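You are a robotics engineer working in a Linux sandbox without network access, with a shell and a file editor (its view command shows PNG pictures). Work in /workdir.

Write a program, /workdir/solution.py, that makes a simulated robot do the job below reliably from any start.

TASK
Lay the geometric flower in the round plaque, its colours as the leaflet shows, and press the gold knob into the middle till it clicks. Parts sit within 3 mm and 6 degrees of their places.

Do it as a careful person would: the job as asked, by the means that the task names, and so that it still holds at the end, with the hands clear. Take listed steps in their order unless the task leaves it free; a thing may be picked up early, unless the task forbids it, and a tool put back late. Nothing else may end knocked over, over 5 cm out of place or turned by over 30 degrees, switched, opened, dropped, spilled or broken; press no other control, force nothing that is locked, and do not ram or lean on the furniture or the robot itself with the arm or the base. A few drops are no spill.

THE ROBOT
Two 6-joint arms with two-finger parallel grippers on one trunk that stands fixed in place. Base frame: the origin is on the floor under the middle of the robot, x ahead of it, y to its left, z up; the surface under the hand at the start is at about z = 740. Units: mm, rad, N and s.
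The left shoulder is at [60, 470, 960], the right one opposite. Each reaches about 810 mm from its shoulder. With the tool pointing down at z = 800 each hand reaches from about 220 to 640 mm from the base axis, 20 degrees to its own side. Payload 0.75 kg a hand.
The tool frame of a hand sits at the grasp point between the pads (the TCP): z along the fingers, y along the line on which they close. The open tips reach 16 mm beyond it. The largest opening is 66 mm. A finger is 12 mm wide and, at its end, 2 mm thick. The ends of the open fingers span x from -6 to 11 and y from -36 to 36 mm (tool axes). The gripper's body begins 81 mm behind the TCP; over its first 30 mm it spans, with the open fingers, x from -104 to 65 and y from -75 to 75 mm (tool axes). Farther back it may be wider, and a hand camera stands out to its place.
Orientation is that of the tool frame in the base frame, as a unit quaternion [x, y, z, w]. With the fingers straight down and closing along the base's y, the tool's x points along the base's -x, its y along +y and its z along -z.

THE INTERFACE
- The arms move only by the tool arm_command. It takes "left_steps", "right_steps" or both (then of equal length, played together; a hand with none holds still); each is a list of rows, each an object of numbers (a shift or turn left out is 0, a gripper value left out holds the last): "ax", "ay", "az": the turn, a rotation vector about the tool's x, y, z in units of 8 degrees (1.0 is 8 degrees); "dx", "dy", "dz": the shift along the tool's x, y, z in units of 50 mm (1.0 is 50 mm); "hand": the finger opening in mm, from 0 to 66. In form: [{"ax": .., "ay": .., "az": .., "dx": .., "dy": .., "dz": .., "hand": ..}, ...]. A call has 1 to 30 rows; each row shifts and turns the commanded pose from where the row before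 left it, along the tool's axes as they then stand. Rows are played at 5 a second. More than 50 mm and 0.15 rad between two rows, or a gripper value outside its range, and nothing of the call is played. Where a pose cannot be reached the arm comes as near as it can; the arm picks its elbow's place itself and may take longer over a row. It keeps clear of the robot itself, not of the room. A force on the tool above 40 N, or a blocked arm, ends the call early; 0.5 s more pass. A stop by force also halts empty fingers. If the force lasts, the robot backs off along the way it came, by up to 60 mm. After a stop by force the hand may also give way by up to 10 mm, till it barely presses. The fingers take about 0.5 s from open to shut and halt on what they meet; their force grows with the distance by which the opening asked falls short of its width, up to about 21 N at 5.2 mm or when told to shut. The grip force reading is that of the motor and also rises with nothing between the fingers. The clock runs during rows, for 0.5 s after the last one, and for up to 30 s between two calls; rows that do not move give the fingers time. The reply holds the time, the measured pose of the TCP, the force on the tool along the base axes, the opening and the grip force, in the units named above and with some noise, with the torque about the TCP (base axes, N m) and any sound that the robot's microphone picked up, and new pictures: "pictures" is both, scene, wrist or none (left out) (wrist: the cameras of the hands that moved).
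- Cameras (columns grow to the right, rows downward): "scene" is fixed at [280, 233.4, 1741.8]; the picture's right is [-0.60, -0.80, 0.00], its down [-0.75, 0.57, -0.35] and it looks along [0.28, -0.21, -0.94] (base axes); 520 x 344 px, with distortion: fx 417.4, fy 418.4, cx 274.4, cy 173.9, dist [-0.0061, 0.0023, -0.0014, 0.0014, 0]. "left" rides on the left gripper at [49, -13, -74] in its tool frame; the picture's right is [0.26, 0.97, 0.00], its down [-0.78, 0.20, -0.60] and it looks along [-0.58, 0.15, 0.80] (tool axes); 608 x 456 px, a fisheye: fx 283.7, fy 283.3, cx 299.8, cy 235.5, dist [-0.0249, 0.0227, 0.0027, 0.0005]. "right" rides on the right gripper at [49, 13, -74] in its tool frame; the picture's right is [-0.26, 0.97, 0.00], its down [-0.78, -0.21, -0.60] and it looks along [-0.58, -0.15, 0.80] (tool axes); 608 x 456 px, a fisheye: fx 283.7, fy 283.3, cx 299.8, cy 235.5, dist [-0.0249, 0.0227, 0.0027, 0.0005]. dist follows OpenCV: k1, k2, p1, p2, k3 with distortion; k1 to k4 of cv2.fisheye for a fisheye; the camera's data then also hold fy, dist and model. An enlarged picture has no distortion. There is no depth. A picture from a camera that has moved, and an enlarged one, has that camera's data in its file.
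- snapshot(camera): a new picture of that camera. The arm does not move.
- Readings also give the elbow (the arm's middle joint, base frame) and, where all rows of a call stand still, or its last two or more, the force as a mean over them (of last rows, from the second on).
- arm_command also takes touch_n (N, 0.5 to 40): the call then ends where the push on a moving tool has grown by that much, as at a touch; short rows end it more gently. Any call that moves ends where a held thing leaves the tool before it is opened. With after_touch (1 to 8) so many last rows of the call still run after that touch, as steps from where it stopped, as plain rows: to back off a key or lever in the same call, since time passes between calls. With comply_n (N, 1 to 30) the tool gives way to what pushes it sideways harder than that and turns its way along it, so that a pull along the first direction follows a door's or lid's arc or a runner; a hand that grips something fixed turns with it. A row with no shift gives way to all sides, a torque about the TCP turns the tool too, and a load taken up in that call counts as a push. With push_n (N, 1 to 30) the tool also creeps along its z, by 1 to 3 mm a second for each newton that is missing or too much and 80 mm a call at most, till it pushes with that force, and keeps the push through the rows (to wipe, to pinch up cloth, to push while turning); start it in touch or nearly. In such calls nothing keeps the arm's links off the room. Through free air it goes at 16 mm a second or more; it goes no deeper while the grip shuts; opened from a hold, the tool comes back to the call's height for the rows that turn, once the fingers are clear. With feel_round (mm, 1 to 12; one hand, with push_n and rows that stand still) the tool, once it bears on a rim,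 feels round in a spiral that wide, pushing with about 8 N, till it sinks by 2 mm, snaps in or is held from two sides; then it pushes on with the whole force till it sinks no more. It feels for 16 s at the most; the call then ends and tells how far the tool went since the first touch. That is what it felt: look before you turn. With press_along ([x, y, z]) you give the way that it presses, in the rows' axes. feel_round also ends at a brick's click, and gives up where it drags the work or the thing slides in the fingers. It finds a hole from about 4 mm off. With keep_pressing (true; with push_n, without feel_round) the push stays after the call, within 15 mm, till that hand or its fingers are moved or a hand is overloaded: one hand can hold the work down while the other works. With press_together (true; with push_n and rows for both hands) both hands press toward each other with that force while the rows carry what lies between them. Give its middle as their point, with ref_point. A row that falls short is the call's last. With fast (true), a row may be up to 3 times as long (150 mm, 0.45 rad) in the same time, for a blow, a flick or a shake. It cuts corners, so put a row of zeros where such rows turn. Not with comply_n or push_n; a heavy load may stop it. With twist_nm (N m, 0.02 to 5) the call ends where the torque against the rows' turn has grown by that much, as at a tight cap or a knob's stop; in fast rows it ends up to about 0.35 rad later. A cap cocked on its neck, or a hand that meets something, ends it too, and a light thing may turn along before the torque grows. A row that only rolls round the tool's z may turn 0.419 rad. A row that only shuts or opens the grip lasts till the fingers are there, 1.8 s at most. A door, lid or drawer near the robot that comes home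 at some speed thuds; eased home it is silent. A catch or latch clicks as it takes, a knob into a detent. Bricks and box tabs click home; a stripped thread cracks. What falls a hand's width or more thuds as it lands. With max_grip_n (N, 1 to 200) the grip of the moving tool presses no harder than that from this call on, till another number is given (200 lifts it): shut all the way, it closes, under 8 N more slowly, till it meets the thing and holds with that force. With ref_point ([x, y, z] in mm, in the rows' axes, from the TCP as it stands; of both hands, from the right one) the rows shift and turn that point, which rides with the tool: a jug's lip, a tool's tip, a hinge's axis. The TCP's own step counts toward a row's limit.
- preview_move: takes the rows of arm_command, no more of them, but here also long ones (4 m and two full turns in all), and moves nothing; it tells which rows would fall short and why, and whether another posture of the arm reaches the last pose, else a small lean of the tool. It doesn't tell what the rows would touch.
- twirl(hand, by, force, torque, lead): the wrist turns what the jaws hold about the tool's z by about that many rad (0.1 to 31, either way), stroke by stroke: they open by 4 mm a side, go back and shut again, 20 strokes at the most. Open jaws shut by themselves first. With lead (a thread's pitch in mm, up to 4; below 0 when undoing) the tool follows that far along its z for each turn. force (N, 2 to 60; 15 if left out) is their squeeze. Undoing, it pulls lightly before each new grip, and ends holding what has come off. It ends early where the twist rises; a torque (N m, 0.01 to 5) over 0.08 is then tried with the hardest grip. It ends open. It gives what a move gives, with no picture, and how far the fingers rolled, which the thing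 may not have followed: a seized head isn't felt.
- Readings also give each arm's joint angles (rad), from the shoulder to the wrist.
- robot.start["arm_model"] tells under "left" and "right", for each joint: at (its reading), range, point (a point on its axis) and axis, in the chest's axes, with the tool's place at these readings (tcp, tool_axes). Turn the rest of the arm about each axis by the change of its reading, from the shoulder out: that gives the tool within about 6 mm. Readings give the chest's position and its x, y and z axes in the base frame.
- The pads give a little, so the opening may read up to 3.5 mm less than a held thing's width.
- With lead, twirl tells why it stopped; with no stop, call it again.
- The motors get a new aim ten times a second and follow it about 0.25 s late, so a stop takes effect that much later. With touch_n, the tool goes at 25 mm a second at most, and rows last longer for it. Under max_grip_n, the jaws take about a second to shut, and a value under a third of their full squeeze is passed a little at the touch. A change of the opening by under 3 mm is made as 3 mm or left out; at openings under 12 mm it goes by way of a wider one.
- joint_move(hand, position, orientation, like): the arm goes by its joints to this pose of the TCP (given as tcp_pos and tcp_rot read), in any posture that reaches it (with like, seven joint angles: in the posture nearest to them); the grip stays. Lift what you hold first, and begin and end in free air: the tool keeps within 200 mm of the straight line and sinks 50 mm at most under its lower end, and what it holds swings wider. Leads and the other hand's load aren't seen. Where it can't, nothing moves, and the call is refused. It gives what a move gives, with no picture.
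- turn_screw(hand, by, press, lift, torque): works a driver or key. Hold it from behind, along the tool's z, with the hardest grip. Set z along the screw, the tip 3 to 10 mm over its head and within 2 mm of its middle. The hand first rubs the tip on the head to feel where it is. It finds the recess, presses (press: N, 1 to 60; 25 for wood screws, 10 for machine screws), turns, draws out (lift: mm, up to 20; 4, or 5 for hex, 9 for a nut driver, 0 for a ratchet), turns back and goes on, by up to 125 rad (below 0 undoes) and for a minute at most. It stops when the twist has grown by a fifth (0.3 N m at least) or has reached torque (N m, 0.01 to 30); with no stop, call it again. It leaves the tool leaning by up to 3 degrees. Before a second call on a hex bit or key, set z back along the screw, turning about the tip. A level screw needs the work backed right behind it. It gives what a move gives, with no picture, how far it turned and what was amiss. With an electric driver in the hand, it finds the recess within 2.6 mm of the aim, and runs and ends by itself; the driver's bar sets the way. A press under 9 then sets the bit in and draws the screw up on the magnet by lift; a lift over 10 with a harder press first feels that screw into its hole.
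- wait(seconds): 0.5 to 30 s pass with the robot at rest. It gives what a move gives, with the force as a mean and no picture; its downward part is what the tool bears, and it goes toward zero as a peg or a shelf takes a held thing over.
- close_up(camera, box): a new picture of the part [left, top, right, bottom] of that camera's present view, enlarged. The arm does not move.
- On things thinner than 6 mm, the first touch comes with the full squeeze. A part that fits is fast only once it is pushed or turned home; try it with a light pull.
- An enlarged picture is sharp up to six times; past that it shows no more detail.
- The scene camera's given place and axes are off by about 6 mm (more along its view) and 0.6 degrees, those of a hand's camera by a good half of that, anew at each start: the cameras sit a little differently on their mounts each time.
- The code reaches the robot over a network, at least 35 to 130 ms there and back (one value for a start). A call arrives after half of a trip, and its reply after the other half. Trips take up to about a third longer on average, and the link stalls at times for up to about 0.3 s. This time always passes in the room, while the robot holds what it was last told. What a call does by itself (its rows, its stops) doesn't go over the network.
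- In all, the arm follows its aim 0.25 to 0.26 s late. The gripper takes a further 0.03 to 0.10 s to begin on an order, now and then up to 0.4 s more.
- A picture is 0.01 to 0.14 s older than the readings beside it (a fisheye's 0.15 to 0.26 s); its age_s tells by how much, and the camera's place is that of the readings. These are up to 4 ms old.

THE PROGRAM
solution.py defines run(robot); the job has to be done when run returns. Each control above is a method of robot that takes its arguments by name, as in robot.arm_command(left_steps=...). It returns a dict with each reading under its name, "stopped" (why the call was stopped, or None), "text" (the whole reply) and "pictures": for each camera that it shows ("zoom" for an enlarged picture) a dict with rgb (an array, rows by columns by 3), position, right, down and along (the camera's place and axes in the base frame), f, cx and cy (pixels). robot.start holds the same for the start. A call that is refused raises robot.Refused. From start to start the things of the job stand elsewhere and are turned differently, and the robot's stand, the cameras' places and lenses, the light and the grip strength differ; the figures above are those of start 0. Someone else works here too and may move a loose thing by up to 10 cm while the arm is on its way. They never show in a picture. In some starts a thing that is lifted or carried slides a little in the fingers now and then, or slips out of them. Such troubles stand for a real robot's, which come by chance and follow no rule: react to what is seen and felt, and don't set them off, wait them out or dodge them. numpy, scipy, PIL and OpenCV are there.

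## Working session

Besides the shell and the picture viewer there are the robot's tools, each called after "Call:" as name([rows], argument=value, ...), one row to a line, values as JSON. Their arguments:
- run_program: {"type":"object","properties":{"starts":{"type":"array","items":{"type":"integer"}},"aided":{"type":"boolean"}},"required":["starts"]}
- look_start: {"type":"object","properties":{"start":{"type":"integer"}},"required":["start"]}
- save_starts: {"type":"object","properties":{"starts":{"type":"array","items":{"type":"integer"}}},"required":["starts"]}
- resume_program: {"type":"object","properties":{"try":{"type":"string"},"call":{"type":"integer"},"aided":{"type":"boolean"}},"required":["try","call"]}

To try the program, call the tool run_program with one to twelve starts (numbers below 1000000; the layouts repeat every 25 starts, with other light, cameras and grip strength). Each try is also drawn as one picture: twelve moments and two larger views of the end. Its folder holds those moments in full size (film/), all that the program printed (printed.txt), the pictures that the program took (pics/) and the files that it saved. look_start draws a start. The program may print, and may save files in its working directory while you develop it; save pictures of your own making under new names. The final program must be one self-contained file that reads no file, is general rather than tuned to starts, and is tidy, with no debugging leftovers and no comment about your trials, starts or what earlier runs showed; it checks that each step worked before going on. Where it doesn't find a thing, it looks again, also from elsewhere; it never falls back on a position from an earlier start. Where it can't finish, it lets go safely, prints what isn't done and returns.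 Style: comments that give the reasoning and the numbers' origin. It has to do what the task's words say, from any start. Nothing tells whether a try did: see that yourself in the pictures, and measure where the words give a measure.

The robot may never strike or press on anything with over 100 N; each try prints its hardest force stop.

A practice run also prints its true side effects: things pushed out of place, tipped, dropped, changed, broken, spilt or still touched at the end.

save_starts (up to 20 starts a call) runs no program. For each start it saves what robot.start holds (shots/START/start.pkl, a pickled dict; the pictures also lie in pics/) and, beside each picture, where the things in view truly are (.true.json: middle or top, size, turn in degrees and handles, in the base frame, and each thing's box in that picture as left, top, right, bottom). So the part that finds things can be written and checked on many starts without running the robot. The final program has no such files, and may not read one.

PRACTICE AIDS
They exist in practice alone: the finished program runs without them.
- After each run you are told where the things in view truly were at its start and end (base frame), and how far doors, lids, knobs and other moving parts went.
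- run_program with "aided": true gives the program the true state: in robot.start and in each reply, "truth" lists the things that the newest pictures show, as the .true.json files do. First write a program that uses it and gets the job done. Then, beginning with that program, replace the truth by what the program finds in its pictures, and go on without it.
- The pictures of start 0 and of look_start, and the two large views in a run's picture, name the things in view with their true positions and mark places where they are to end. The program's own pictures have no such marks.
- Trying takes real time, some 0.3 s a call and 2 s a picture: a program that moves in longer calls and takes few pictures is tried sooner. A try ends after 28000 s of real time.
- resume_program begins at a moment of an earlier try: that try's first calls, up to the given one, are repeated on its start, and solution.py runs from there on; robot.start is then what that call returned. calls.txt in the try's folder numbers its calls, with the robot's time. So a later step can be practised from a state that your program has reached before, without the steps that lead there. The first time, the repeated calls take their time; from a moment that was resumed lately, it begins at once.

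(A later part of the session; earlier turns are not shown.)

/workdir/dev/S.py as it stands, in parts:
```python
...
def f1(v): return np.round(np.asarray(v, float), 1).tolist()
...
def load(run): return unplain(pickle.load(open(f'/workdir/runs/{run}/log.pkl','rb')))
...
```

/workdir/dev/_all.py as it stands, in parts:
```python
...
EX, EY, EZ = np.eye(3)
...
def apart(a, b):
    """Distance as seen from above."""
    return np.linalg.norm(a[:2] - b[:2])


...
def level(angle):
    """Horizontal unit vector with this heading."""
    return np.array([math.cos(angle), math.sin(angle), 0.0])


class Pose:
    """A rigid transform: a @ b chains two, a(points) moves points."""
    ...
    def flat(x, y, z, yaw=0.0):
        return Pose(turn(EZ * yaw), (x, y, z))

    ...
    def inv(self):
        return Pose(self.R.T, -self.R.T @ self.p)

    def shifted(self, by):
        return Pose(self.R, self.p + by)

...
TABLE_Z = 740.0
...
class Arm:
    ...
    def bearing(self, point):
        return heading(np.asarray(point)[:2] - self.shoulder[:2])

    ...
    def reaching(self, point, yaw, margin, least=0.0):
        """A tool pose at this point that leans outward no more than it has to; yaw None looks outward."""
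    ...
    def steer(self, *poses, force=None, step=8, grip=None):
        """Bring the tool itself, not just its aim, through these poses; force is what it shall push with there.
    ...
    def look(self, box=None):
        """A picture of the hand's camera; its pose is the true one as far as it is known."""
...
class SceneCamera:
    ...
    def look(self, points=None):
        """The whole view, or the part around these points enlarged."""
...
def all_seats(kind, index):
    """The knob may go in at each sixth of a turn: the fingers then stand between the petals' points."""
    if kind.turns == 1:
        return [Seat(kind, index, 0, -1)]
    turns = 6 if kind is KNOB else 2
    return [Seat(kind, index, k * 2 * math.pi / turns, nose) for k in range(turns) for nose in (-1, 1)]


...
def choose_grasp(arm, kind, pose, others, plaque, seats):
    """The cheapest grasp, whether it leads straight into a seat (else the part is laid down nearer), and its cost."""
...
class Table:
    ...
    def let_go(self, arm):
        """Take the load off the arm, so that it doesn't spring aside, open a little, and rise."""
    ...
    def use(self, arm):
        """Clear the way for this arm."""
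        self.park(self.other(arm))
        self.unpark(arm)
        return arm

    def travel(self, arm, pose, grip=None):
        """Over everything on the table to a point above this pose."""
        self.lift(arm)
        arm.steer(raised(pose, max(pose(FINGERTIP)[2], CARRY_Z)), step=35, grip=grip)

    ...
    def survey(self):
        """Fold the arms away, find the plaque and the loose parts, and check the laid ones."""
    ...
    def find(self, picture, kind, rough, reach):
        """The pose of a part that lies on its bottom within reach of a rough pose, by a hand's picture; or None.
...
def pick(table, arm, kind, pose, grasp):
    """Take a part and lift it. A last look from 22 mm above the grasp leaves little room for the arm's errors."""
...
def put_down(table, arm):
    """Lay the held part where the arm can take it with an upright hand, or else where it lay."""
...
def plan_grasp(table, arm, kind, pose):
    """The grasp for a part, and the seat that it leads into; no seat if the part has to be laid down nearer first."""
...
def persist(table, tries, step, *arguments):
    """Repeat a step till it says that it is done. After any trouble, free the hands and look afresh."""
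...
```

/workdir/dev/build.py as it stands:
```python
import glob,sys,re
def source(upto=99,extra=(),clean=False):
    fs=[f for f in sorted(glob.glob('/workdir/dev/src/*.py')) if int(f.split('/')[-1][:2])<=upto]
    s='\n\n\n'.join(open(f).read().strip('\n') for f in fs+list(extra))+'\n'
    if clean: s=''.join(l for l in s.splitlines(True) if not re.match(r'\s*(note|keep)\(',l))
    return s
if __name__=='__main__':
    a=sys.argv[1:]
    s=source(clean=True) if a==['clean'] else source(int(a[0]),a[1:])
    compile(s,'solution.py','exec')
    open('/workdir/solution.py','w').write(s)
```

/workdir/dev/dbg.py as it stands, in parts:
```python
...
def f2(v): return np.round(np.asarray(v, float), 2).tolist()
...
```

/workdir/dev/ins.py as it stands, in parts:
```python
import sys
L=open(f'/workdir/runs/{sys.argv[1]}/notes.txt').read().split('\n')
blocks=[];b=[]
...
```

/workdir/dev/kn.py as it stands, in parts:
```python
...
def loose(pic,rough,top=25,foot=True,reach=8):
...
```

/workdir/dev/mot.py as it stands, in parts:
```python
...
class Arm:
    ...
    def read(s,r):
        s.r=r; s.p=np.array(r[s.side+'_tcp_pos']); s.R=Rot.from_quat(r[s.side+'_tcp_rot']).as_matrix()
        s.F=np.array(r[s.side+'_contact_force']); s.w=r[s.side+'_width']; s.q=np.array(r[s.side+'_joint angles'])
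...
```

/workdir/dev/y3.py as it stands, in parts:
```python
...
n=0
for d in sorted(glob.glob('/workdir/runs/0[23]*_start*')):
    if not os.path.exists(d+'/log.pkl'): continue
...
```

```bash
cd /workdir/dev; cat > y4.py <<'E'
from S import *
import os
rows=[]
for d in sorted(glob.glob('/workdir/runs/0[23]*_start*')):
    if d.split('/')[-1]<'026' or not os.path.exists(d+'/notes.txt'): continue
    L=open(d+'/notes.txt').read().split('\n')
    plan=None; fp=None
    for l in L:
        if ' find ' in l: fq=fp; fp=eval(re.findall(r'\[.*?\]',l)[0]); fs=float(l.split()[-1])
        if ' PLAN ' in l: plan=l; errs=[]; f0=fp; s0=fs
        if re.match(r'\d+ pick err \[',l): errs.append(eval(l.split('err')[1]))
        if re.match(r'\d+ held \[',l) and plan and errs:
            v=[eval(x) for x in re.findall(r'\[.*?\]',l)]
            sh=min(apart(np.array(fp),np.array([60,s*470,0])) for s in(1,-1))
            rows.append((d[-11:],'knob' in plan,sh,eval(re.findall(r'\[.*?\]',plan)[0])[1],len(errs),errs[-1][2],*v[1],float(l.split()[-1])))
            if 'knob' in plan: print(d[-11:],round(sh),rows[-1][3],f0,s0,f1(np.subtract(fp,f0)),fs,errs[-1],'held',v[0],v[1],l.split()[-1])
            plan=None
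A=np.array([r[1:] for r in rows],float); A=A[A[:,-1]>.5]
for name,m in (('knob',A[:,0]==1),('petal',A[:,0]==0)):
    for lo,hi in ((0,500),(500,580),(580,630),(630,800)):
        k=m&(A[:,1]>lo)&(A[:,1]<=hi)
        if k.any(): print(name,lo,k.sum(),'dz mean',A[k,7].mean().round(1),'sd',A[k,7].std().round(1),'min',A[k,7].min(),'max',A[k,7].max(),'dx sd',A[k,5].std().round(1))
E
python3 y4.py; sed -n 66,200p src/40_parts.py
```

```text
026_start13 665 -0.42 [651.6, 167.7, 743.9] 0.89 [0.9, 0.5, 0.1] 0.8 [1.1, 0.1, -0.6] held [3.0, 0.8, 21.3] [0.4, 0.8, 3.1] 0.87
026_start13 369 0.0 [350.2, 241.7, 737.6] 0.83 [-0.1, 1.0, 1.2] 0.83 [-0.1, -0.2, -0.1] held [-0.6, 0.4, 23.9] [0.4, 0.4, 0.5] 0.71
026_start14 646 -0.63 [674.2, 271.4, 745.3] 0.79 [0.8, 0.1, -0.5] 0.79 [-0.6, -0.8, -0.5] held [4.6, 0.5, 24.9] [1.4, 0.5, -0.3] 0.72
026_start15 649 -0.35 [654.7, 208.9, 744.9] 0.92 [0.0, 0.8, -1.2] 0.87 [-0.4, -1.2, 0.4] held [3.5, 0.2, 24.1] [-0.5, 0.2, 1.2] 0.87
026_start16 641 -0.28 [649.8, 220.4, 744.6] 0.87 [0.4, -0.2, -0.2] 0.85 [0.9, -0.5, -0.0] held [3.7, 0.4, 24.6] [-0.1, 0.4, 0.0] 0.83
026_start17 529 0.0 [577.4, 358.4, 744.3] 0.9 [-0.2, -0.1, -0.4] 0.96 [-0.2, 0.8, 0.5] held [-2.8, -0.0, 23.1] [2.6, -0.0, 1.8] 0.77
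026_start18 535 0.0 [550.9, 258.2, 744.9] 0.93 [0.1, 0.4, -0.4] 0.81 [-0.3, 0.9, 1.1] held [1.0, 0.1, 23.6] [-1.3, 0.1, 2.0] 0.61
026_start18 546 -0.21 [359.0, -13.3, 757.7] 0.76 [-0.2, -0.2, -0.4] 0.72 [0.6, 0.3, 0.8] held [-0.5, -0.1, 27.8] [3.5, -0.1, -1.6] 0.82
/028_start7 379 0.0 [361.6, 239.9, 738.5] 0.83 [0.0, 0.2, 0.4] 0.83 [0.9, -0.6, 0.8] held [0.9, 0.5, 24.7] [0.0, 0.5, 0.6] 0.72
029_start10 335 0.0 [377.1, 359.4, 741.6] 0.77 [-0.1, 0.8, -2.3] 0.88 [-0.2, -0.4, 0.6] held [-2.1, 0.9, 27.6] [1.8, 0.9, -2.5] 0.93
029_start10 543 -0.49 [398.9, 45.8, 769.5] 0.38 [-34.0, -24.7, -9.5] 0.84 [0.0, 1.4, -1.3] held [3.7, 0.0, 22.4] [0.3, 0.0, 1.0] 0.84
029_start10 338 -0.07 [333.4, 268.2, 743.3] 0.75 [-0.4, 3.3, -6.5] 0.8 [-0.8, 0.2, -0.6] held [0.6, 0.8, 23.5] [-0.3, 0.8, 0.6] 0.85
029_start10 398 0.0 [407.0, 274.4, 742.1] 0.76 [0.8, 1.2, -3.0] 0.81 [0.0, -0.5, -0.3] held [0.3, 0.3, 23.8] [-0.2, 0.3, 0.4] 0.88
029_start10 550 -0.35 [366.3, 15.0, 757.3] 0.83 [-4.3, -4.3, 0.2] 0.79 [1.7, -1.1, 3.4] held [6.6, -0.2, 21.4] [-3.6, -0.2, 5.8] 0.87
029_start10 399 0.0 [408.3, 273.7, 744.8] 0.79 [-1.5, -1.9, -3.9] 0.77 [-0.4, 0.0, 0.3] held [-0.8, 0.3, 26.2] [0.4, 0.3, -1.4] 0.9
029_start10 547 -0.28 [399.2, 44.8, 768.2] 0.39 [-28.5, -25.3, -0.4] 0.73 [0.1, -1.0, 1.0] held [2.9, 0.1, 24.2] [0.2, 0.1, 1.7] 0.82
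029_start10 550 0.0 [366.0, 14.8, 769.5] 0.75 [3.6, 0.2, -12.9] 0.85 [0.2, -1.1, 1.7] held [-1.0, 0.9, 28.3] [2.1, 0.9, -2.1] 0.89
029_start19 332 0.0 [330.3, 276.7, 740.5] 0.75 [0.7, 1.5, -1.9] 0.87 [-0.5, 0.5, 0.1] held [0.0, 0.7, 23.5] [-0.7, 0.7, 1.1] 0.85
029_start19 548 -0.07 [354.3, -8.5, 766.5] 0.8 [3.6, -1.5, -10.9] 0.77 [0.2, 0.8, -1.8] held [-0.4, -0.6, 23.5] [1.8, -0.6, -0.5] 0.8
029_start19 357 0.0 [354.0, -267.2, 740.3] 0.75 [0.7, -0.6, 0.5] 0.73 [-1.8, -0.2, -1.4] held [-1.2, 0.0, 21.7] [-0.6, 0.0, 1.3] 0.86
029_start19 543 0.07 [354.7, -11.3, 756.4] 0.85 [-3.0, -0.2, 0.9] 0.78 [0.1, -0.3, -1.0] held [-1.1, 0.2, 25.1] [0.0, 0.2, -1.3] 0.85
029_start19 545 0.07 [351.2, -56.0, 757.8] 0.48 [6.0, 42.5, -1.6] 0.85 [-0.9, -0.1, -0.1] held [-3.8, -0.5, 26.7] [2.7, -0.5, -2.4] 0.89
029_start19 544 -0.28 [352.7, -11.1, 757.6] 0.84 [4.9, -3.1, 9.4] 0.67 [0.8, 1.0, 1.6] held [4.1, -0.1, 25.1] [-0.4, -0.1, 1.3] 0.85
029_start19 544 0.07 [360.5, -16.7, 769.5] 0.79 [-2.6, 2.2, -11.0] 0.98 [1.7, -0.2, 2.5] held [-2.6, -0.7, 28.5] [0.0, -0.7, -1.7] 0.76
029_start19 544 -0.28 [355.4, -12.6, 756.4] 0.87 [0.0, -0.4, 1.0] 0.8 [0.0, 1.0, -0.5] held [2.7, 0.2, 23.6] [0.5, 0.2, 0.9] 0.9
029_start19 546 0.0 [360.4, -15.9, 768.1] 0.82 [-3.0, 3.6, -9.9] 0.94 [-0.1, -0.7, -0.6] held [-3.4, -0.0, 28.1] [3.7, -0.0, -4.1] 0.86
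030_start25 565 0.0 [584.5, 261.5, 744.1] 0.88 [0.3, 0.5, -0.2] 0.83 [0.2, -0.2, 0.0] held [0.1, 0.3, 22.2] [0.1, 0.3, 2.3] 0.71
030_start26 627 -0.28 [645.4, 244.3, 743.2] 0.83 [-0.4, 0.5, -0.6] 0.83 [0.2, -1.1, 0.8] held [1.9, 0.4, 24.5] [1.1, 0.4, 1.4] 0.85
030_start27 627 -0.28 [664.4, 308.9, 745.7] 0.93 [1.5, 1.2, -0.7] 0.87 [-0.5, 0.9, -2.1] held [0.6, 0.4, 22.9] [0.8, 0.4, 0.5] 0.85
030_start28 601 -0.14 [650.0, 355.8, 742.6] 0.82 [-0.2, 0.0, 1.7] 0.8 [0.3, -1.6, 1.1] held [2.7, 0.2, 23.7] [-1.3, 0.2, 1.3] 0.75
030_start29 692 -0.56 [637.7, 96.9, 746.3] 0.82 [3.5, -1.9, -2.9] 0.75 [-0.9, -0.7, -0.2] held [3.9, 0.7, 21.0] [-0.9, 0.7, 3.6] 0.72
030_start29 369 0.0 [352.7, 245.9, 739.0] 0.81 [0.5, 0.5, 0.3] 0.75 [-0.4, 0.1, -0.6] held [-1.0, 0.5, 24.1] [1.0, 0.5, -0.2] 0.69
030_start29 550 0.0 [363.9, -11.8, 757.6] 0.76 [-0.1, 0.2, 0.1] 0.74 [-0.9, 0.4, 0.0] held [-0.0, 0.6, 23.4] [-0.5, 0.6, 1.1] 0.76
030_start30 602 -0.14 [618.8, 244.5, 745.7] 0.93 [-0.2, 0.3, 0.1] 0.81 [-0.1, 0.7, 0.4] held [1.1, 0.6, 25.5] [0.1, 0.6, -0.2] 0.85
030_start33 659 -0.42 [689.8, 274.2, 742.1] 0.85 [-0.8, 0.0, -0.8] 0.79 [-1.2, -0.8, -1.7] held [2.1, 0.7, 22.7] [-0.2, 0.7, 1.0] 0.89
030_start34 579 0.0 [636.5, 413.0, 743.6] 0.9 [-0.2, -0.5, 1.7] 0.88 [0.9, -0.2, -0.3] held [1.7, 0.3, 23.0] [-0.7, 0.3, 1.1] 0.69
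030_start35 594 -0.14 [630.3, 307.9, 744.5] 0.88 [0.8, 0.2, -0.6] 0.9 [-0.1, -0.5, -0.2] held [0.7, 0.2, 25.1] [0.5, 0.2, -0.3] 0.83
030_start40 632 -0.28 [643.2, 225.8, 745.2] 0.93 [0.0, 0.6, -1.2] 0.89 [0.6, 1.5, -0.1] held [2.2, 0.6, 23.6] [-0.0, 0.6, 1.2] 0.83
030_start44 630 -0.49 [606.8, 157.4, 744.6] 0.77 [0.2, -0.3, -0.5] 0.75 [-0.6, 0.7, -1.9] held [1.5, 0.7, 24.6] [2.2, 0.7, -0.5] 0.89
032_start27 628 -0.28 [665.5, 308.7, 745.7] 0.92 [1.3, 1.1, -0.8] 0.82 [-0.4, 0.2, 1.0] held [1.8, 0.5, 26.0] [0.6, 0.5, 0.3] 0.78
032_start43 546 0.0 [552.0, 232.2, 744.6] 0.88 [-0.4, 0.4, 0.1] 0.81 [0.3, -0.0, 0.9] held [2.2, -0.3, 24.8] [-1.9, -0.3, 0.6] 0.74
032_start52 617 -0.21 [654.5, 310.8, 746.3] 0.92 [1.2, 0.3, -1.1] 0.83 [-0.8, -0.6, -0.6] held [-0.1, 1.1, 24.1] [1.3, 1.1, 0.5] 0.88
032_start58 652 -0.42 [688.6, 286.3, 743.0] 0.92 [-2.9, -0.5, 1.8] 0.8 [-0.9, 0.1, -2.3] held [-1.1, 0.3, 26.4] [4.3, 0.3, -1.7] 0.87
032_start68 545 0.0 [555.6, 242.9, 745.1] 0.88 [-0.5, 0.0, 0.4] 0.79 [-1.6, 0.2, -0.8] held [-2.8, 0.2, 24.2] [1.2, 0.2, -0.5] 0.71
knob 0 9 dz mean 0.0 sd 1.2 min -2.5 max 1.3 dx sd 0.8
knob 500 19 dz mean 0.3 sd 2.2 min -4.1 max 5.8 dx sd 1.8
knob 580 7 dz mean 0.5 sd 0.6 min -0.3 max 1.4 dx sd 0.8
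knob 630 9 dz mean 0.8 sd 1.6 min -1.7 max 3.6 dx sd 1.6
petal 0 144 dz mean 0.5 sd 0.9 min -4.7 max 2.2 dx sd 0.7
petal 500 110 dz mean 0.7 sd 1.3 min -6.3 max 4.3 dx sd 0.9
petal 580 78 dz mean 0.5 sd 0.9 min -2.4 max 2.7 dx sd 0.7
petal 630 19 dz mean 1.0 sd 1.0 min -0.5 max 4.0 dx sd 1.0
KINDS = PETALS + (KNOB,)
SAME_PLACE = SLIM[:, 1].max() * 2 - 1  # two parts cannot lie nearer to each other than a slim petal is wide


def colour_margin(rgb, white, colour):
    """How far each pixel lies inside a part's range of colour (below 0: outside).

    Ratios of channels don't change with shade. The bounds run between the parts and the nearest
    other things: wood and olive tiles for yellow, the grey-blue table, the pale green tiles.
    """
    r, g, b = np.moveaxis(np.log(rgb / white + 0.04), -1, 0)
    red, blue = r - g, b - g
    bounds = {"yellow": (-blue - 0.75, 3 * red),
              "glint": (-blue - 0.5, 3 * (red - 0.12)),
              "teal": (-red - 0.38, 2 * (0.22 - blue), 3 * (blue + 0.17)),
              "blue": (-red - 0.3, 1.5 * (blue - 0.25)),
              "green": (2 * (-red - 0.06), 2 * (-blue - 0.12), -g - 0.3)}[colour]
    return np.minimum.reduce(bounds).astype(np.float32)


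def colour_contrast(rgb, colour):
    """A measure that drops where one passes from such a part to anything around it."""
    weights = {"yellow": (1, 0, -1), "teal": (-1, 1, 0), "blue": (-1, 0, 1), "green": (-1.9, 1.6, -0.2)}[colour]
    return np.log(rgb + 5) @ np.float32(weights)


def colour_mask(view, white, colour):
    rgb = cv2.GaussianBlur(view.rgb, (0, 0), 0.7)
    mask = np.uint8(colour_margin(rgb, white, colour) > 0)
    if colour == "yellow":  # gold is paler where it mirrors a lamp or the table, but redder than the olive tiles
        mask |= colour_margin(rgb, white, "glint") > 0
    return cv2.morphologyEx(cv2.morphologyEx(mask, cv2.MORPH_CLOSE, np.ones((3, 3))), cv2.MORPH_OPEN, np.ones((3, 3)))


def match_part(view, mask, kind, eye):
    """Best place for a part's silhouette on a mask of its colour: score (1 is a full match), pixel, yaw, drawing."""
    matches = []
    size = int(110 / view.pitch) | 1
    for yaw in np.arange(0, 2 * math.pi / kind.turns, 0.2):
        part = Pose.flat(0, 0, -kind.height / 2, yaw)
        corners = part(kind.silhouette(part.inv()(eye)))
        flat = eye[:2] + (corners[:, :2] - eye[:2]) * eye[2] / (eye[2] - corners[:, 2:])
        drawn = np.zeros((size, size), np.uint8)
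        flat -= 0.7 * view.pitch * unit(flat)  # a polygon is drawn with its edge's pixels
        cv2.fillConvexPoly(drawn, np.int32(16 * (flat / view.pitch + size // 2)), 1, 8, 4)
        # Colour just outside counts against a match, or the small knob would fit inside any yellow petal.
        rim = cv2.dilate(drawn, np.ones((7, 7), np.uint8)) - drawn
        weights = (drawn / drawn.sum() - 0.7 * rim / rim.sum()).astype(np.float32)
        _, score, _, place = cv2.minMaxLoc(cv2.matchTemplate(np.pad(mask, size // 2), weights, cv2.TM_CCORR))
        matches.append((score, place, yaw, drawn))
    return max(matches, key=lambda match: match[0])


def spot_parts(picture, colour, xs, ys, support, pitch=1.2):
    """Rough poses of the parts of one colour in an area: a list of (kind, pose, score)."""
    z = support + 9
    view = TopView(picture, picture.pose.inv() @ Pose.flat(0, 0, z), xs, ys, pitch)
    count, labels, boxes, middles = cv2.connectedComponentsWithStats(colour_mask(view, picture.white, colour))
    found = []
    for k in range(1, count):
        left, top, width, height, _ = boxes[k]
        blob = np.pad(labels[top:top + height, left:left + width] == k, 8).astype(np.float32)
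        eye = picture.pose.p - np.r_[view.place(*middles[k]), z]
        # A part covers 600 to 2000 square mm. Those that touch in the picture are taken off their blob one by one.
        while 350 < blob.sum() * pitch ** 2 < 9000:
            matches = [(*match_part(view, blob, kind, eye), kind) for kind in KINDS if kind.colour == colour]
            score, (column, row), yaw, drawn, kind = max(matches, key=lambda match: match[0])
            if score < 0.45:
                break
            x, y = view.place(left - 8 + column, top - 8 + row)
            found.append((kind, Pose.flat(x, y, z - kind.height / 2, yaw), score))
            half = len(drawn) // 2
            cover = np.zeros(np.add(blob.shape, 2 * half), np.uint8)
            cover[row:row + len(drawn), column:column + len(drawn)] = cv2.dilate(drawn, np.ones((5, 5), np.uint8))
            blob *= 1 - cover[half:-half, half:-half]
    return found


def find_patch(pictures, colour, point, known):
    """The patch of a colour nearest to a point that is none of the known parts: (middle, yaw, width), or None.

    What two pictures from different sides both show in a level plane is a thing's cross-section there.
    """
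    plane = Pose.flat(*point)
    views = [TopView(picture, picture.pose.inv() @ plane, (-70, 70), (-70, 70), 1.0) for picture in pictures]
    mask = np.minimum.reduce([colour_mask(view, picture.white, colour) for view, picture in zip(views, pictures)])
    for kind, pose in known:
        outline = plane.inv()(pose(lifted(grown(kind.outline, 3))))[:, :2]
        cv2.fillConvexPoly(mask, np.int32(outline - views[0].corner), 0)
    contours, _ = cv2.findContours(mask, cv2.RETR_EXTERNAL, cv2.CHAIN_APPROX_SIMPLE)
    patches = [cv2.minAreaRect(contour) for contour in contours if cv2.contourArea(contour) > 220]
    if not patches:
        return None
    middle, (length, width), degrees = min(patches, key=lambda patch: np.linalg.norm(views[0].place(*patch[0])))
    return point + np.r_[views[0].place(*middle), 0], math.radians(degrees + 90 * (width > length)), min(length, width)


def near(expected, frame, spreads):
    """Prior for solve_pose: a pose is near the expected one, within these spreads of shift and turn
    along the axes of a frame. Edge points count as good to 0.3 mm, as their errors go together."""
    jac = 0.3 / np.array(spreads, float)[:, None] * np.kron(np.eye(2), frame.T)

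    def rows(pose):
        return jac, jac @ np.r_[expected.p - pose.p, turn_vector(expected.R @ pose.R.T)]
    return rows


def fit_part(picture, kind, pose, reaches, prior):
    """Pose of a part in the camera's frame from its edges, and the share of them that agrees."""
    rgb = picture.rgb.astype(np.float32)
    pixel = np.linalg.norm(pose.p) / picture.focal[0]
    pitch, pad, gap = max(0.1, pixel / 3), 8, 2 if kind.round else 3
    inner, outer = slice(pad - gap, -pad - gap), slice(pad + gap, -pad + gap)
    miss = good = None
    for reach in reaches:
        eye = pose.inv().p
        points, tangents = kind.edges(eye)
        outward = unit(np.cross(tangents, eye - points))
        count = math.ceil(max(reach, 1.5 * pixel) / pitch) + pad
        steps = pitch * np.arange(-count, count + 1)
        # The mean over a millimetre of edge takes out most of the grain.
        strip = sum(picture.sample(rgb, pose((points + shift * tangents)[:, None] + outward[:, None] * steps[:, None]))
                    for shift in (0, -0.5, 0.5))
        strip = cv2.GaussianBlur(strip / 3, (9, 1), 1.3)
        contrast = colour_contrast(strip, kind.colour)
        drop = contrast[:, inner] - contrast[:, outer]
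        # A logarithm moves a blurred edge to its dark side; the plain change of colour does not.
        change = np.linalg.norm(strip[:, inner] - strip[:, outer], axis=2)
        # Just inside the edge the colour has to be the part's, or nearly so: its walls lie in shade.
        own = colour_margin(strip[:, :-2 * pad], picture.white, kind.colour) + 0.3 + 0.05 * kind.round
        response = np.maximum(drop, 0) * change ** (1 if reach < 3 else 0.3) * np.clip(own / 0.3, 0, 1) ** 2
        if kind.round and reach < 3:
            response, drop = change, np.ones_like(drop)  # the near rim has gold on both sides
        offset, _, k = peak_offsets(response, steps[pad:-pad])
        rows = np.arange(len(k))
```

Call:
run_program(starts=[93,27,56,57,61,62,63,64,66,67])

```text
start 93: the program ran to its end; ended at 935 s after 608 calls; force stops 0; side effects: none; picture: runs/033_start93/film.png
truly, at the start (base frame, mm): round plaque middle [552.0, 43.0, 751.0], turned -90.0 degrees; yellow petal middle [469.0, 360.0, 754.0], turned 11.0 degrees; teal petal middle [473.0, 296.0, 754.0], turned -1.0 degrees; yellow petal middle [600.0, 383.0, 754.0], turned 92.0 degrees; teal petal middle [477.0, 233.0, 754.0], turned 7.0 degrees; yellow petal middle [620.0, 215.0, 754.0], turned 119.0 degrees; teal petal middle [564.0, 311.0, 754.0], turned 40.0 degrees; blue petal middle [672.0, -154.0, 752.0], turned 93.0 degrees; green petal middle [469.0, -167.0, 754.0], turned 100.0 degrees; blue petal middle [541.0, -143.0, 754.0], turned 25.0 degrees; green petal middle [524.0, -286.0, 754.0], turned 42.0 degrees; blue petal middle [650.0, -325.0, 754.0], turned 149.0 degrees; green petal middle [600.0, -257.0, 754.0], turned -167.0 degrees; gold knob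 middle [548.0, 250.0, 756.0], turned -89.0 degrees; slim petal board middle [543.0, 301.0, 743.0], turned -86.0 degrees; wide petal board middle [549.0, -233.0, 743.0], turned -88.0 degrees
truly, at the end (base frame, mm): round plaque middle [442.0, 30.0, 751.0], turned -87.0 degrees; yellow petal middle [444.0, -22.0, 765.0], turned -86.0 degrees; teal petal middle [487.0, 6.0, 765.0], turned -28.0 degrees; yellow petal middle [485.0, 58.0, 765.0], turned 33.0 degrees; teal petal middle [397.0, 1.0, 765.0], turned 33.0 degrees; yellow petal middle [395.0, 53.0, 765.0], turned 153.0 degrees; teal petal middle [439.0, 81.0, 765.0], turned -86.0 degrees; blue petal middle [354.0, 25.0, 765.0], turned -177.0 degrees; green petal middle [394.0, 104.0, 765.0], turned 123.0 degrees; blue petal middle [481.0, 107.0, 765.0], turned 63.0 degrees; green petal middle [528.0, 35.0, 765.0], turned 3.0 degrees; blue petal middle [489.0, -44.0, 765.0], turned -57.0 degrees; green petal middle [401.0, -48.0, 765.0], turned -117.0 degrees; gold knob middle [442.0, 30.0, 767.0], turned -116.0 degrees
Looking again: the plaque is not where it was seen
The flower is laid and the knob has clicked.
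calls 608 t 933.6

start 27: the program ran to its end; ended at 937 s after 599 calls; force stops 0; side effects: none; picture: runs/033_start27/film.png
truly, at the start (base frame, mm): round plaque middle [523.0, 111.0, 751.0], turned -92.0 degrees; yellow petal middle [469.0, 438.0, 754.0], turned 9.0 degrees; teal petal middle [471.0, 374.0, 754.0], turned -3.0 degrees; yellow petal middle [647.0, 387.0, 754.0], turned -88.0 degrees; teal petal middle [473.0, 310.0, 754.0], turned 5.0 degrees; yellow petal middle [586.0, 361.0, 754.0], turned 101.0 degrees; teal petal middle [656.0, 463.0, 754.0], turned -35.0 degrees; blue petal middle [620.0, -81.0, 754.0], turned -161.0 degrees; green petal middle [522.0, -92.0, 754.0], turned 89.0 degrees; blue petal middle [425.0, -259.0, 752.0], turned -27.0 degrees; green petal middle [550.0, -240.0, 754.0], turned 170.0 degrees; blue petal middle [676.0, -229.0, 753.0], turned 175.0 degrees; green petal middle [594.0, -173.0, 754.0], turned 5.0 degrees; gold knob middle [648.0, 303.0, 756.0], turned 126.0 degrees; wide petal board middle [553.0, -173.0, 743.0], turned -89.0 degrees; slim petal board middle [541.0, 376.0, 743.0], turned -88.0 degrees
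truly, at the end (base frame, mm): round plaque middle [510.0, 107.0, 751.0], turned -94.0 degrees; yellow petal middle [506.0, 55.0, 765.0], turned -94.0 degrees; teal petal middle [552.0, 78.0, 765.0], turned -35.0 degrees; yellow petal middle [466.0, 136.0, 765.0], turned 145.0 degrees; teal petal middle [462.0, 84.0, 765.0], turned 26.0 degrees; yellow petal middle [556.0, 130.0, 765.0], turned 26.0 degrees; teal petal middle [513.0, 158.0, 765.0], turned -93.0 degrees; blue petal middle [558.0, 179.0, 765.0], turned 56.0 degrees; green petal middle [471.0, 186.0, 765.0], turned 116.0 degrees; blue petal middle [422.0, 112.0, 765.0], turned 176.0 degrees; green petal middle [460.0, 34.0, 764.0], turned -124.0 degrees; blue petal middle [548.0, 28.0, 765.0], turned -64.0 degrees; green petal middle [596.0, 101.0, 765.0], turned -4.0 degrees; gold knob middle [510.0, 107.0, 767.0], turned 88.0 degrees
Looking again: a blue petal is not where it was seen
The flower is laid and the knob has clicked.
calls 599 t 935.5

start 56: the program ran to its end; ended at 786 s after 516 calls; force stops 0; side effects: none; picture: runs/033_start56/film.png
truly, at the start (base frame, mm): round plaque middle [558.0, -5.0, 751.0], turned -90.0 degrees; yellow petal middle [478.0, 309.0, 754.0], turned -173.0 degrees; teal petal middle [470.0, 256.0, 754.0], turned -3.0 degrees; yellow petal middle [628.0, 327.0, 754.0], turned -23.0 degrees; teal petal middle [482.0, 183.0, 754.0], turned 104.0 degrees; yellow petal middle [613.0, 164.0, 754.0], turned 149.0 degrees; teal petal middle [556.0, 258.0, 754.0], turned 6.0 degrees; blue petal middle [506.0, -215.0, 754.0], turned -41.0 degrees; green petal middle [436.0, -375.0, 753.0], turned 72.0 degrees; blue petal middle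 [618.0, -183.0, 754.0], turned -150.0 degrees; green petal middle [537.0, -356.0, 754.0], turned -67.0 degrees; blue petal middle [624.0, -333.0, 754.0], turned -79.0 degrees; green petal middle [589.0, -265.0, 754.0], turned 4.0 degrees; gold knob middle [653.0, 270.0, 756.0], turned 68.0 degrees; wide petal board middle [548.0, -265.0, 743.0], turned -90.0 degrees; slim petal board middle [540.0, 258.0, 743.0], turned -88.0 degrees
truly, at the end (base frame, mm): round plaque middle [543.0, -7.0, 751.0], turned -89.0 degrees; yellow petal middle [544.0, -59.0, 765.0], turned 91.0 degrees; teal petal middle [588.0, -32.0, 765.0], turned -30.0 degrees; yellow petal middle [587.0, 20.0, 765.0], turned 32.0 degrees; teal petal middle [498.0, -34.0, 764.0], turned -149.0 degrees; yellow petal middle [497.0, 18.0, 765.0], turned 151.0 degrees; teal petal middle [541.0, 45.0, 764.0], turned -90.0 degrees; blue petal middle [585.0, 69.0, 765.0], turned 61.0 degrees; green petal middle [630.0, -5.0, 765.0], turned 1.0 degrees; blue petal middle [455.0, -9.0, 765.0], turned -179.0 degrees; green petal middle [497.0, 68.0, 765.0], turned 121.0 degrees; blue petal middle [588.0, -82.0, 765.0], turned -59.0 degrees; green petal middle [500.0, -84.0, 765.0], turned -119.0 degrees; gold knob middle [543.0, -7.0, 767.0], turned 38.0 degrees; slim petal board middle [540.0, 258.0, 743.0], turned -88.0 degrees; wide petal board middle [548.0, -265.0, 743.0], turned -90.0 degrees
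The flower is laid and the knob has clicked.
calls 516 t 784.5

start 57: the program ran to its end; ended at 844 s after 534 calls; force stops 0; side effects: none; picture: runs/033_start57/film.png
truly, at the start (base frame, mm): round plaque middle [558.0, -5.0, 751.0], turned -90.0 degrees; yellow petal middle [478.0, 319.0, 754.0], turned 7.0 degrees; teal petal middle [478.0, 255.0, 754.0], turned -5.0 degrees; yellow petal middle [661.0, 365.0, 753.0], turned 116.0 degrees; teal petal middle [478.0, 191.0, 754.0], turned 3.0 degrees; yellow petal middle [544.0, 189.0, 754.0], turned 107.0 degrees; teal petal middle [564.0, 255.0, 754.0], turned 4.0 degrees; blue petal middle [456.0, -203.0, 754.0], turned -29.0 degrees; green petal middle [611.0, -367.0, 754.0], turned -67.0 degrees; blue petal middle [566.0, -179.0, 754.0], turned 108.0 degrees; green petal middle [441.0, -329.0, 754.0], turned 173.0 degrees; blue petal middle [670.0, -238.0, 753.0], turned -79.0 degrees; green petal middle [605.0, -287.0, 754.0], turned 104.0 degrees; gold knob middle [599.0, 201.0, 756.0], turned 11.0 degrees; wide petal board middle [548.0, -265.0, 743.0], turned -90.0 degrees; slim petal board middle [548.0, 255.0, 743.0], turned -90.0 degrees
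truly, at the end (base frame, mm): round plaque middle [538.0, -5.0, 751.0], turned -89.0 degrees; yellow petal middle [538.0, -57.0, 765.0], turned -89.0 degrees; teal petal middle [582.0, -31.0, 765.0], turned -31.0 degrees; yellow petal middle [492.0, 20.0, 765.0], turned 151.0 degrees; teal petal middle [492.0, -31.0, 765.0], turned -149.0 degrees; yellow petal middle [582.0, 21.0, 765.0], turned 32.0 degrees; teal petal middle [536.0, 46.0, 765.0], turned -89.0 degrees; blue petal middle [580.0, 70.0, 765.0], turned 61.0 degrees; green petal middle [492.0, 70.0, 765.0], turned 121.0 degrees; blue petal middle [582.0, -81.0, 765.0], turned -59.0 degrees; green petal middle [624.0, -4.0, 765.0], turned 1.0 degrees; blue petal middle [451.0, -6.0, 765.0], turned -179.0 degrees; green petal middle [494.0, -82.0, 765.0], turned -119.0 degrees; gold knob middle [538.0, -5.0, 767.0], turned 21.0 degrees
The flower is laid and the knob has clicked.
calls 534 t 842.8

start 61: the program ran to its end; ended at 872 s after 576 calls; force stops 0; side effects: none; picture: runs/033_start61/film.png
truly, at the start (base frame, mm): round plaque middle [561.0, -17.0, 751.0], turned -92.0 degrees; yellow petal middle [478.0, 319.0, 754.0], turned 7.0 degrees; teal petal middle [478.0, 255.0, 754.0], turned -5.0 degrees; yellow petal middle [624.0, 295.0, 754.0], turned -179.0 degrees; teal petal middle [386.0, 347.0, 748.0], turned -65.0 degrees; yellow petal middle [519.0, 204.0, 754.0], turned 156.0 degrees; teal petal middle [564.0, 255.0, 754.0], turned 4.0 degrees; blue petal middle [571.0, -349.0, 754.0], turned 90.0 degrees; green petal middle [501.0, -288.0, 754.0], turned -107.0 degrees; blue petal middle [657.0, -242.0, 754.0], turned 113.0 degrees; green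 petal middle [421.0, -345.0, 752.0], turned 68.0 degrees; blue petal middle [499.0, -369.0, 754.0], turned -90.0 degrees; green petal middle [678.0, -334.0, 752.0], turned 131.0 degrees; gold knob middle [645.0, 205.0, 756.0], turned -97.0 degrees; wide petal board middle [549.0, -266.0, 743.0], turned -91.0 degrees; slim petal board middle [548.0, 255.0, 743.0], turned -90.0 degrees
truly, at the end (base frame, mm): round plaque middle [550.0, -20.0, 751.0], turned -93.0 degrees; yellow petal middle [547.0, -71.0, 765.0], turned -93.0 degrees; teal petal middle [503.0, -44.0, 764.0], turned 27.0 degrees; yellow petal middle [506.0, 8.0, 764.0], turned 147.0 degrees; teal petal middle [593.0, -48.0, 765.0], turned 146.0 degrees; yellow petal middle [596.0, 4.0, 765.0], turned -153.0 degrees; teal petal middle [553.0, 32.0, 765.0], turned -93.0 degrees; blue petal middle [589.0, -98.0, 765.0], turned -63.0 degrees; green petal middle [510.0, 59.0, 765.0], turned 117.0 degrees; blue petal middle [462.0, -15.0, 765.0], turned 177.0 degrees; green petal middle [637.0, -24.0, 765.0], turned -3.0 degrees; blue petal middle [598.0, 54.0, 765.0], turned 57.0 degrees; green petal middle [502.0, -93.0, 765.0], turned -123.0 degrees; gold knob middle [550.0, -20.0, 767.0], turned -110.0 degrees; wide petal board middle [550.0, -266.0, 743.0], turned -91.0 degrees; slim petal board middle [548.0, 255.0, 743.0], turned -90.0 degrees
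The flower is laid and the knob has clicked.
calls 576 t 870.7

start 62: the program ran to its end; ended at 818 s after 523 calls; force stops 0; side effects: none; picture: runs/033_start62/film.png
truly, at the start (base frame, mm): round plaque middle [558.0, 8.0, 751.0], turned -86.0 degrees; yellow petal middle [475.0, 322.0, 754.0], turned 11.0 degrees; teal petal middle [479.0, 258.0, 754.0], turned -1.0 degrees; yellow petal middle [560.0, 328.0, 754.0], turned -4.0 degrees; teal petal middle [483.0, 195.0, 754.0], turned 7.0 degrees; yellow petal middle [593.0, 186.0, 754.0], turned -10.0 degrees; teal petal middle [565.0, 264.0, 754.0], turned 8.0 degrees; blue petal middle [508.0, -221.0, 754.0], turned 14.0 degrees; green petal middle [515.0, -285.0, 754.0], turned -178.0 degrees; blue petal middle [665.0, -177.0, 754.0], turned -40.0 degrees; green petal middle [483.0, -359.0, 754.0], turned -155.0 degrees; blue petal middle [670.0, -291.0, 754.0], turned 94.0 degrees; green petal middle [591.0, -220.0, 754.0], turned -78.0 degrees; gold knob middle [657.0, 337.0, 756.0], turned 126.0 degrees; slim petal board middle [549.0, 263.0, 743.0], turned -86.0 degrees; wide petal board middle [560.0, -279.0, 743.0], turned -83.0 degrees
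truly, at the end (base frame, mm): round plaque middle [546.0, 7.0, 751.0], turned -87.0 degrees; yellow petal middle [548.0, -45.0, 765.0], turned -87.0 degrees; teal petal middle [592.0, -17.0, 765.0], turned -28.0 degrees; yellow petal middle [589.0, 35.0, 765.0], turned 34.0 degrees; teal petal middle [502.0, -21.0, 765.0], turned -146.0 degrees; yellow petal middle [499.0, 31.0, 765.0], turned -27.0 degrees; teal petal middle [543.0, 59.0, 765.0], turned -87.0 degrees; blue petal middle [585.0, 86.0, 764.0], turned 63.0 degrees; green petal middle [498.0, 81.0, 765.0], turned 123.0 degrees; blue petal middle [458.0, 2.0, 765.0], turned -177.0 degrees; green petal middle [633.0, 12.0, 765.0], turned 3.0 degrees; blue petal middle [594.0, -66.0, 765.0], turned -57.0 degrees; green petal middle [506.0, -71.0, 765.0], turned -117.0 degrees; gold knob middle [546.0, 7.0, 767.0], turned 36.0 degrees; wide petal board middle [560.0, -279.0, 743.0], turned -83.0 degrees
The flower is laid and the knob has clicked.
calls 523 t 816.8

start 63: the program ran to its end; ended at 794 s after 527 calls; force stops 0; side effects: none; picture: runs/033_start63/film.png
truly, at the start (base frame, mm): round plaque middle [516.0, -12.0, 751.0], turned -94.0 degrees; yellow petal middle [399.0, 354.0, 748.0], turned -169.0 degrees; teal petal middle [478.0, 255.0, 754.0], turned -5.0 degrees; yellow petal middle [572.0, 171.0, 754.0], turned 146.0 degrees; teal petal middle [478.0, 191.0, 754.0], turned 3.0 degrees; yellow petal middle [633.0, 290.0, 754.0], turned -95.0 degrees; teal petal middle [564.0, 255.0, 754.0], turned 4.0 degrees; blue petal middle [503.0, -201.0, 754.0], turned 7.0 degrees; green petal middle [503.0, -265.0, 754.0], turned 175.0 degrees; blue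 petal middle [479.0, -330.0, 754.0], turned 84.0 degrees; green petal middle [664.0, -346.0, 754.0], turned 123.0 degrees; blue petal middle [580.0, -300.0, 754.0], turned 94.0 degrees; green petal middle [623.0, -219.0, 754.0], turned 71.0 degrees; gold knob middle [651.0, 169.0, 756.0], turned 65.0 degrees; slim petal board middle [548.0, 255.0, 743.0], turned -90.0 degrees
truly, at the end (base frame, mm): round plaque middle [509.0, -12.0, 751.0], turned -95.0 degrees; yellow petal middle [503.0, -64.0, 765.0], turned 85.0 degrees; teal petal middle [551.0, -42.0, 765.0], turned -35.0 degrees; yellow petal middle [555.0, 10.0, 765.0], turned -154.0 degrees; teal petal middle [461.0, -34.0, 765.0], turned 26.0 degrees; yellow petal middle [465.0, 18.0, 765.0], turned -36.0 degrees; teal petal middle [513.0, 40.0, 764.0], turned -95.0 degrees; blue petal middle [420.0, -5.0, 765.0], turned 175.0 degrees; green petal middle [471.0, 68.0, 765.0], turned 115.0 degrees; blue petal middle [558.0, 60.0, 765.0], turned 55.0 degrees; green petal middle [457.0, -84.0, 765.0], turned -125.0 degrees; blue petal middle [545.0, -92.0, 764.0], turned -65.0 degrees; green petal middle [595.0, -20.0, 765.0], turned -5.0 degrees; gold knob middle [509.0, -12.0, 767.0], turned 45.0 degrees; wide petal board middle [548.0, -265.0, 743.0], turned -90.0 degrees
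The flower is laid and the knob has clicked.
calls 527 t 792.4

start 64: the program ran to its end; ended at 858 s after 562 calls; force stops 0; side effects: none; picture: runs/033_start64/film.png
truly, at the start (base frame, mm): round plaque middle [547.0, 45.0, 751.0], turned -90.0 degrees; yellow petal middle [478.0, 369.0, 754.0], turned 7.0 degrees; teal petal middle [478.0, 305.0, 754.0], turned -5.0 degrees; yellow petal middle [645.0, 351.0, 754.0], turned 167.0 degrees; teal petal middle [478.0, 241.0, 754.0], turned 3.0 degrees; yellow petal middle [585.0, 252.0, 754.0], turned -130.0 degrees; teal petal middle [633.0, 415.0, 752.0], turned -138.0 degrees; blue petal middle [505.0, -140.0, 754.0], turned -58.0 degrees; green petal middle [508.0, -227.0, 754.0], turned -178.0 degrees; blue petal middle [650.0, -161.0, 754.0], turned -56.0 degrees; green petal middle [452.0, -292.0, 754.0], turned 0.0 degrees; blue petal middle [563.0, -293.0, 754.0], turned 54.0 degrees; green petal middle [671.0, -286.0, 754.0], turned 114.0 degrees; gold knob middle [673.0, 274.0, 754.0], turned 165.0 degrees; wide petal board middle [552.0, -221.0, 743.0], turned -83.0 degrees; slim petal board middle [548.0, 305.0, 743.0], turned -90.0 degrees
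truly, at the end (base frame, mm): round plaque middle [535.0, 45.0, 751.0], turned -89.0 degrees; yellow petal middle [535.0, -7.0, 765.0], turned -89.0 degrees; teal petal middle [579.0, 20.0, 765.0], turned -30.0 degrees; yellow petal middle [488.0, 70.0, 765.0], turned 150.0 degrees; teal petal middle [489.0, 17.0, 765.0], turned -148.0 degrees; yellow petal middle [578.0, 71.0, 765.0], turned -149.0 degrees; teal petal middle [533.0, 96.0, 765.0], turned 92.0 degrees; blue petal middle [580.0, -31.0, 765.0], turned -59.0 degrees; green petal middle [488.0, 119.0, 765.0], turned 121.0 degrees; blue petal middle [446.0, 42.0, 765.0], turned -179.0 degrees; green petal middle [621.0, 47.0, 765.0], turned 1.0 degrees; blue petal middle [576.0, 121.0, 765.0], turned 61.0 degrees; green petal middle [492.0, -33.0, 764.0], turned -119.0 degrees; gold knob middle [535.0, 45.0, 767.0], turned 99.0 degrees
The flower is laid and the knob has clicked.
calls 562 t 856.3

start 66: the program ran to its end; ended at 1026 s after 643 calls; force stops 0; side effects: none; picture: runs/033_start66/film.png
truly, at the start (base frame, mm): round plaque middle [543.0, -48.0, 751.0], turned -88.0 degrees; yellow petal middle [387.0, 327.0, 748.0], turned 123.0 degrees; teal petal middle [478.0, 205.0, 754.0], turned -5.0 degrees; yellow petal middle [481.0, 310.0, 753.0], turned 170.0 degrees; teal petal middle [478.0, 141.0, 754.0], turned 3.0 degrees; yellow petal middle [577.0, 152.0, 754.0], turned -26.0 degrees; teal petal middle [564.0, 205.0, 754.0], turned 4.0 degrees; blue petal middle [512.0, -284.0, 754.0], turned 88.0 degrees; green petal middle [673.0, -272.0, 753.0], turned -179.0 degrees; blue petal middle [460.0, -254.0, 754.0], turned -86.0 degrees; green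 petal middle [422.0, -369.0, 753.0], turned -25.0 degrees; blue petal middle [543.0, -356.0, 754.0], turned -20.0 degrees; green petal middle [675.0, -407.0, 752.0], turned 120.0 degrees; gold knob middle [659.0, 213.0, 756.0], turned 108.0 degrees; wide petal board middle [548.0, -315.0, 743.0], turned -90.0 degrees; slim petal board middle [548.0, 205.0, 743.0], turned -90.0 degrees
truly, at the end (base frame, mm): round plaque middle [529.0, -46.0, 751.0], turned -88.0 degrees; yellow petal middle [530.0, -98.0, 765.0], turned -89.0 degrees; teal petal middle [574.0, -70.0, 765.0], turned 151.0 degrees; yellow petal middle [482.0, -21.0, 765.0], turned 152.0 degrees; teal petal middle [484.0, -73.0, 765.0], turned -148.0 degrees; yellow petal middle [572.0, -19.0, 765.0], turned 33.0 degrees; teal petal middle [526.0, 6.0, 765.0], turned -88.0 degrees; blue petal middle [574.0, -120.0, 765.0], turned -58.0 degrees; green petal middle [487.0, -123.0, 764.0], turned -118.0 degrees; blue petal middle [570.0, 31.0, 765.0], turned 62.0 degrees; green petal middle [482.0, 28.0, 765.0], turned 122.0 degrees; blue petal middle [441.0, -48.0, 765.0], turned -178.0 degrees; green petal middle [615.0, -44.0, 765.0], turned 2.0 degrees; gold knob middle [529.0, -46.0, 767.0], turned 39.0 degrees; wide petal board middle [548.0, -315.0, 743.0], turned -90.0 degrees
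Looking again: a yellow petal is not where it was seen
Looking again: a yellow petal is not where it was seen
   STOPPED 470 stopped in row 6 (right hand): the held thing left the tool; the comma
Looking again: stopped in row 6 (right hand): the held thing left the tool; the commanded pose is now the measured one
The flower is laid and the knob has clicked.
calls 643 t 1023.8

start 67: the program ran to its end; ended at 827 s after 553 calls; force stops 0; side effects: none; picture: runs/033_start67/film.png
truly, at the start (base frame, mm): round plaque middle [554.0, 42.0, 751.0], turned -84.0 degrees; yellow petal middle [478.0, 369.0, 754.0], turned 7.0 degrees; teal petal middle [484.0, 299.0, 754.0], turned 71.0 degrees; yellow petal middle [647.0, 346.0, 754.0], turned 178.0 degrees; teal petal middle [478.0, 241.0, 754.0], turned 3.0 degrees; yellow petal middle [543.0, 243.0, 754.0], turned -105.0 degrees; teal petal middle [564.0, 305.0, 754.0], turned 4.0 degrees; blue petal middle [476.0, -141.0, 754.0], turned -86.0 degrees; green petal middle [671.0, -176.0, 752.0], turned 109.0 degrees; blue petal middle [589.0, -151.0, 754.0], turned -8.0 degrees; green petal middle [505.0, -309.0, 754.0], turned 103.0 degrees; blue petal middle [613.0, -261.0, 754.0], turned 171.0 degrees; green petal middle [487.0, -207.0, 754.0], turned 171.0 degrees; gold knob middle [572.0, 352.0, 756.0], turned 158.0 degrees; slim petal board middle [548.0, 305.0, 743.0], turned -90.0 degrees; wide petal board middle [548.0, -215.0, 743.0], turned -90.0 degrees
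truly, at the end (base frame, mm): round plaque middle [536.0, 40.0, 751.0], turned -83.0 degrees; yellow petal middle [542.0, -12.0, 765.0], turned -83.0 degrees; teal petal middle [583.0, 20.0, 765.0], turned -24.0 degrees; yellow petal middle [488.0, 60.0, 765.0], turned 157.0 degrees; teal petal middle [494.0, 9.0, 765.0], turned -142.0 degrees; yellow petal middle [577.0, 71.0, 765.0], turned -141.0 degrees; teal petal middle [529.0, 91.0, 765.0], turned -83.0 degrees; blue petal middle [589.0, -29.0, 765.0], turned -53.0 degrees; green petal middle [501.0, -41.0, 765.0], turned -113.0 degrees; blue petal middle [570.0, 120.0, 765.0], turned 67.0 degrees; green petal middle [622.0, 51.0, 765.0], turned 7.0 degrees; blue petal middle [449.0, 29.0, 765.0], turned -173.0 degrees; green petal middle [483.0, 110.0, 765.0], turned 127.0 degrees; gold knob middle [536.0, 40.0, 767.0], turned 74.0 degrees; slim petal board middle [548.0, 305.0, 743.0], turned -90.0 degrees
The flower is laid and the knob has clicked.
calls 553 t 826.1
```

```bash
cd /workdir/dev; cat > tfar.py <<'E'
def make_flower(table):
    persist(table, 4, read_leaflet)
    arm = table.right
    persist(table, 4, calibrate_arm, arm)
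    table.survey()
    kind, rough = min(((k, p) for k, p in table.loose if k.turns == 1), key=lambda kp: kp[1].p[1])
    def fetch(rough):
        table.loose = [(k, p) for k, p in table.loose if apart(p.p, rough.p) > 28]
        b = arm.bearing(rough.p)
        table.travel(table.use(arm), arm.reaching(rough.p + EZ * 70 - level(b) * max(0, apart(rough.p, arm.shoulder) - 705), b, 0.03), 66)
        return table.find(arm.look(), kind, rough, 70)
    def set_at(place):
        hold = arm.load.pose.inv()
        table.travel(arm, place @ hold); arm.steer((place @ hold).shifted(EZ * 8)); arm.steer(place @ hold, force=-2 * EZ, step=4); table.let_go(arm)
    M = np.array([500, -540, TABLE_Z])
    for dist, rel in ((727, 1.2), (733, 0), (728, math.pi), (722, -0.8), (727, -1.57), (400, 0)):
        for _ in range(3):
            pose = fetch(rough)
            print('found', f1(pose.p), round(apart(pose.p, arm.shoulder)), f1(math.degrees(pose.yaw - arm.bearing(pose.p))))
            g, seat = plan_grasp(table, arm, kind, pose)
            print('  grasp', g.lengthwise, f2(g.key), f1(g.cost))
            pick(table, arm, kind, pose, g)
            if not g.lengthwise and abs(g.key[1]) < 0.45: break
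            put_down(table, arm); rough = table.loose[-1][1]; print('  down', f1(rough.p))
        rough = Pose.flat(*M, arm.bearing(M) + rel); set_at(rough)
        if dist < 500: break
        pose = fetch(rough)
        far = Pose.flat(*(arm.shoulder + dist * level(0.0))[:2], TABLE_Z, rel)
        g = choose_grasp(arm, kind, far, table.loose, table.plaque, all_seats(kind, 6))[0]
        if g is None: print('no grasp for', dist, rel); continue
        pick(table, arm, kind, pose, g); set_at(far)
        table.survey()
        near = [p for k, p in table.loose if apart(p.p, far.p) < 45]
        print('case', dist, rel, 'listed', [round(apart(p.p, arm.shoulder)) for p in near])
        rough = near[0] if near else far
E
python3 build.py 99 dbg.py tfar.py
```

```text
(no output)
```

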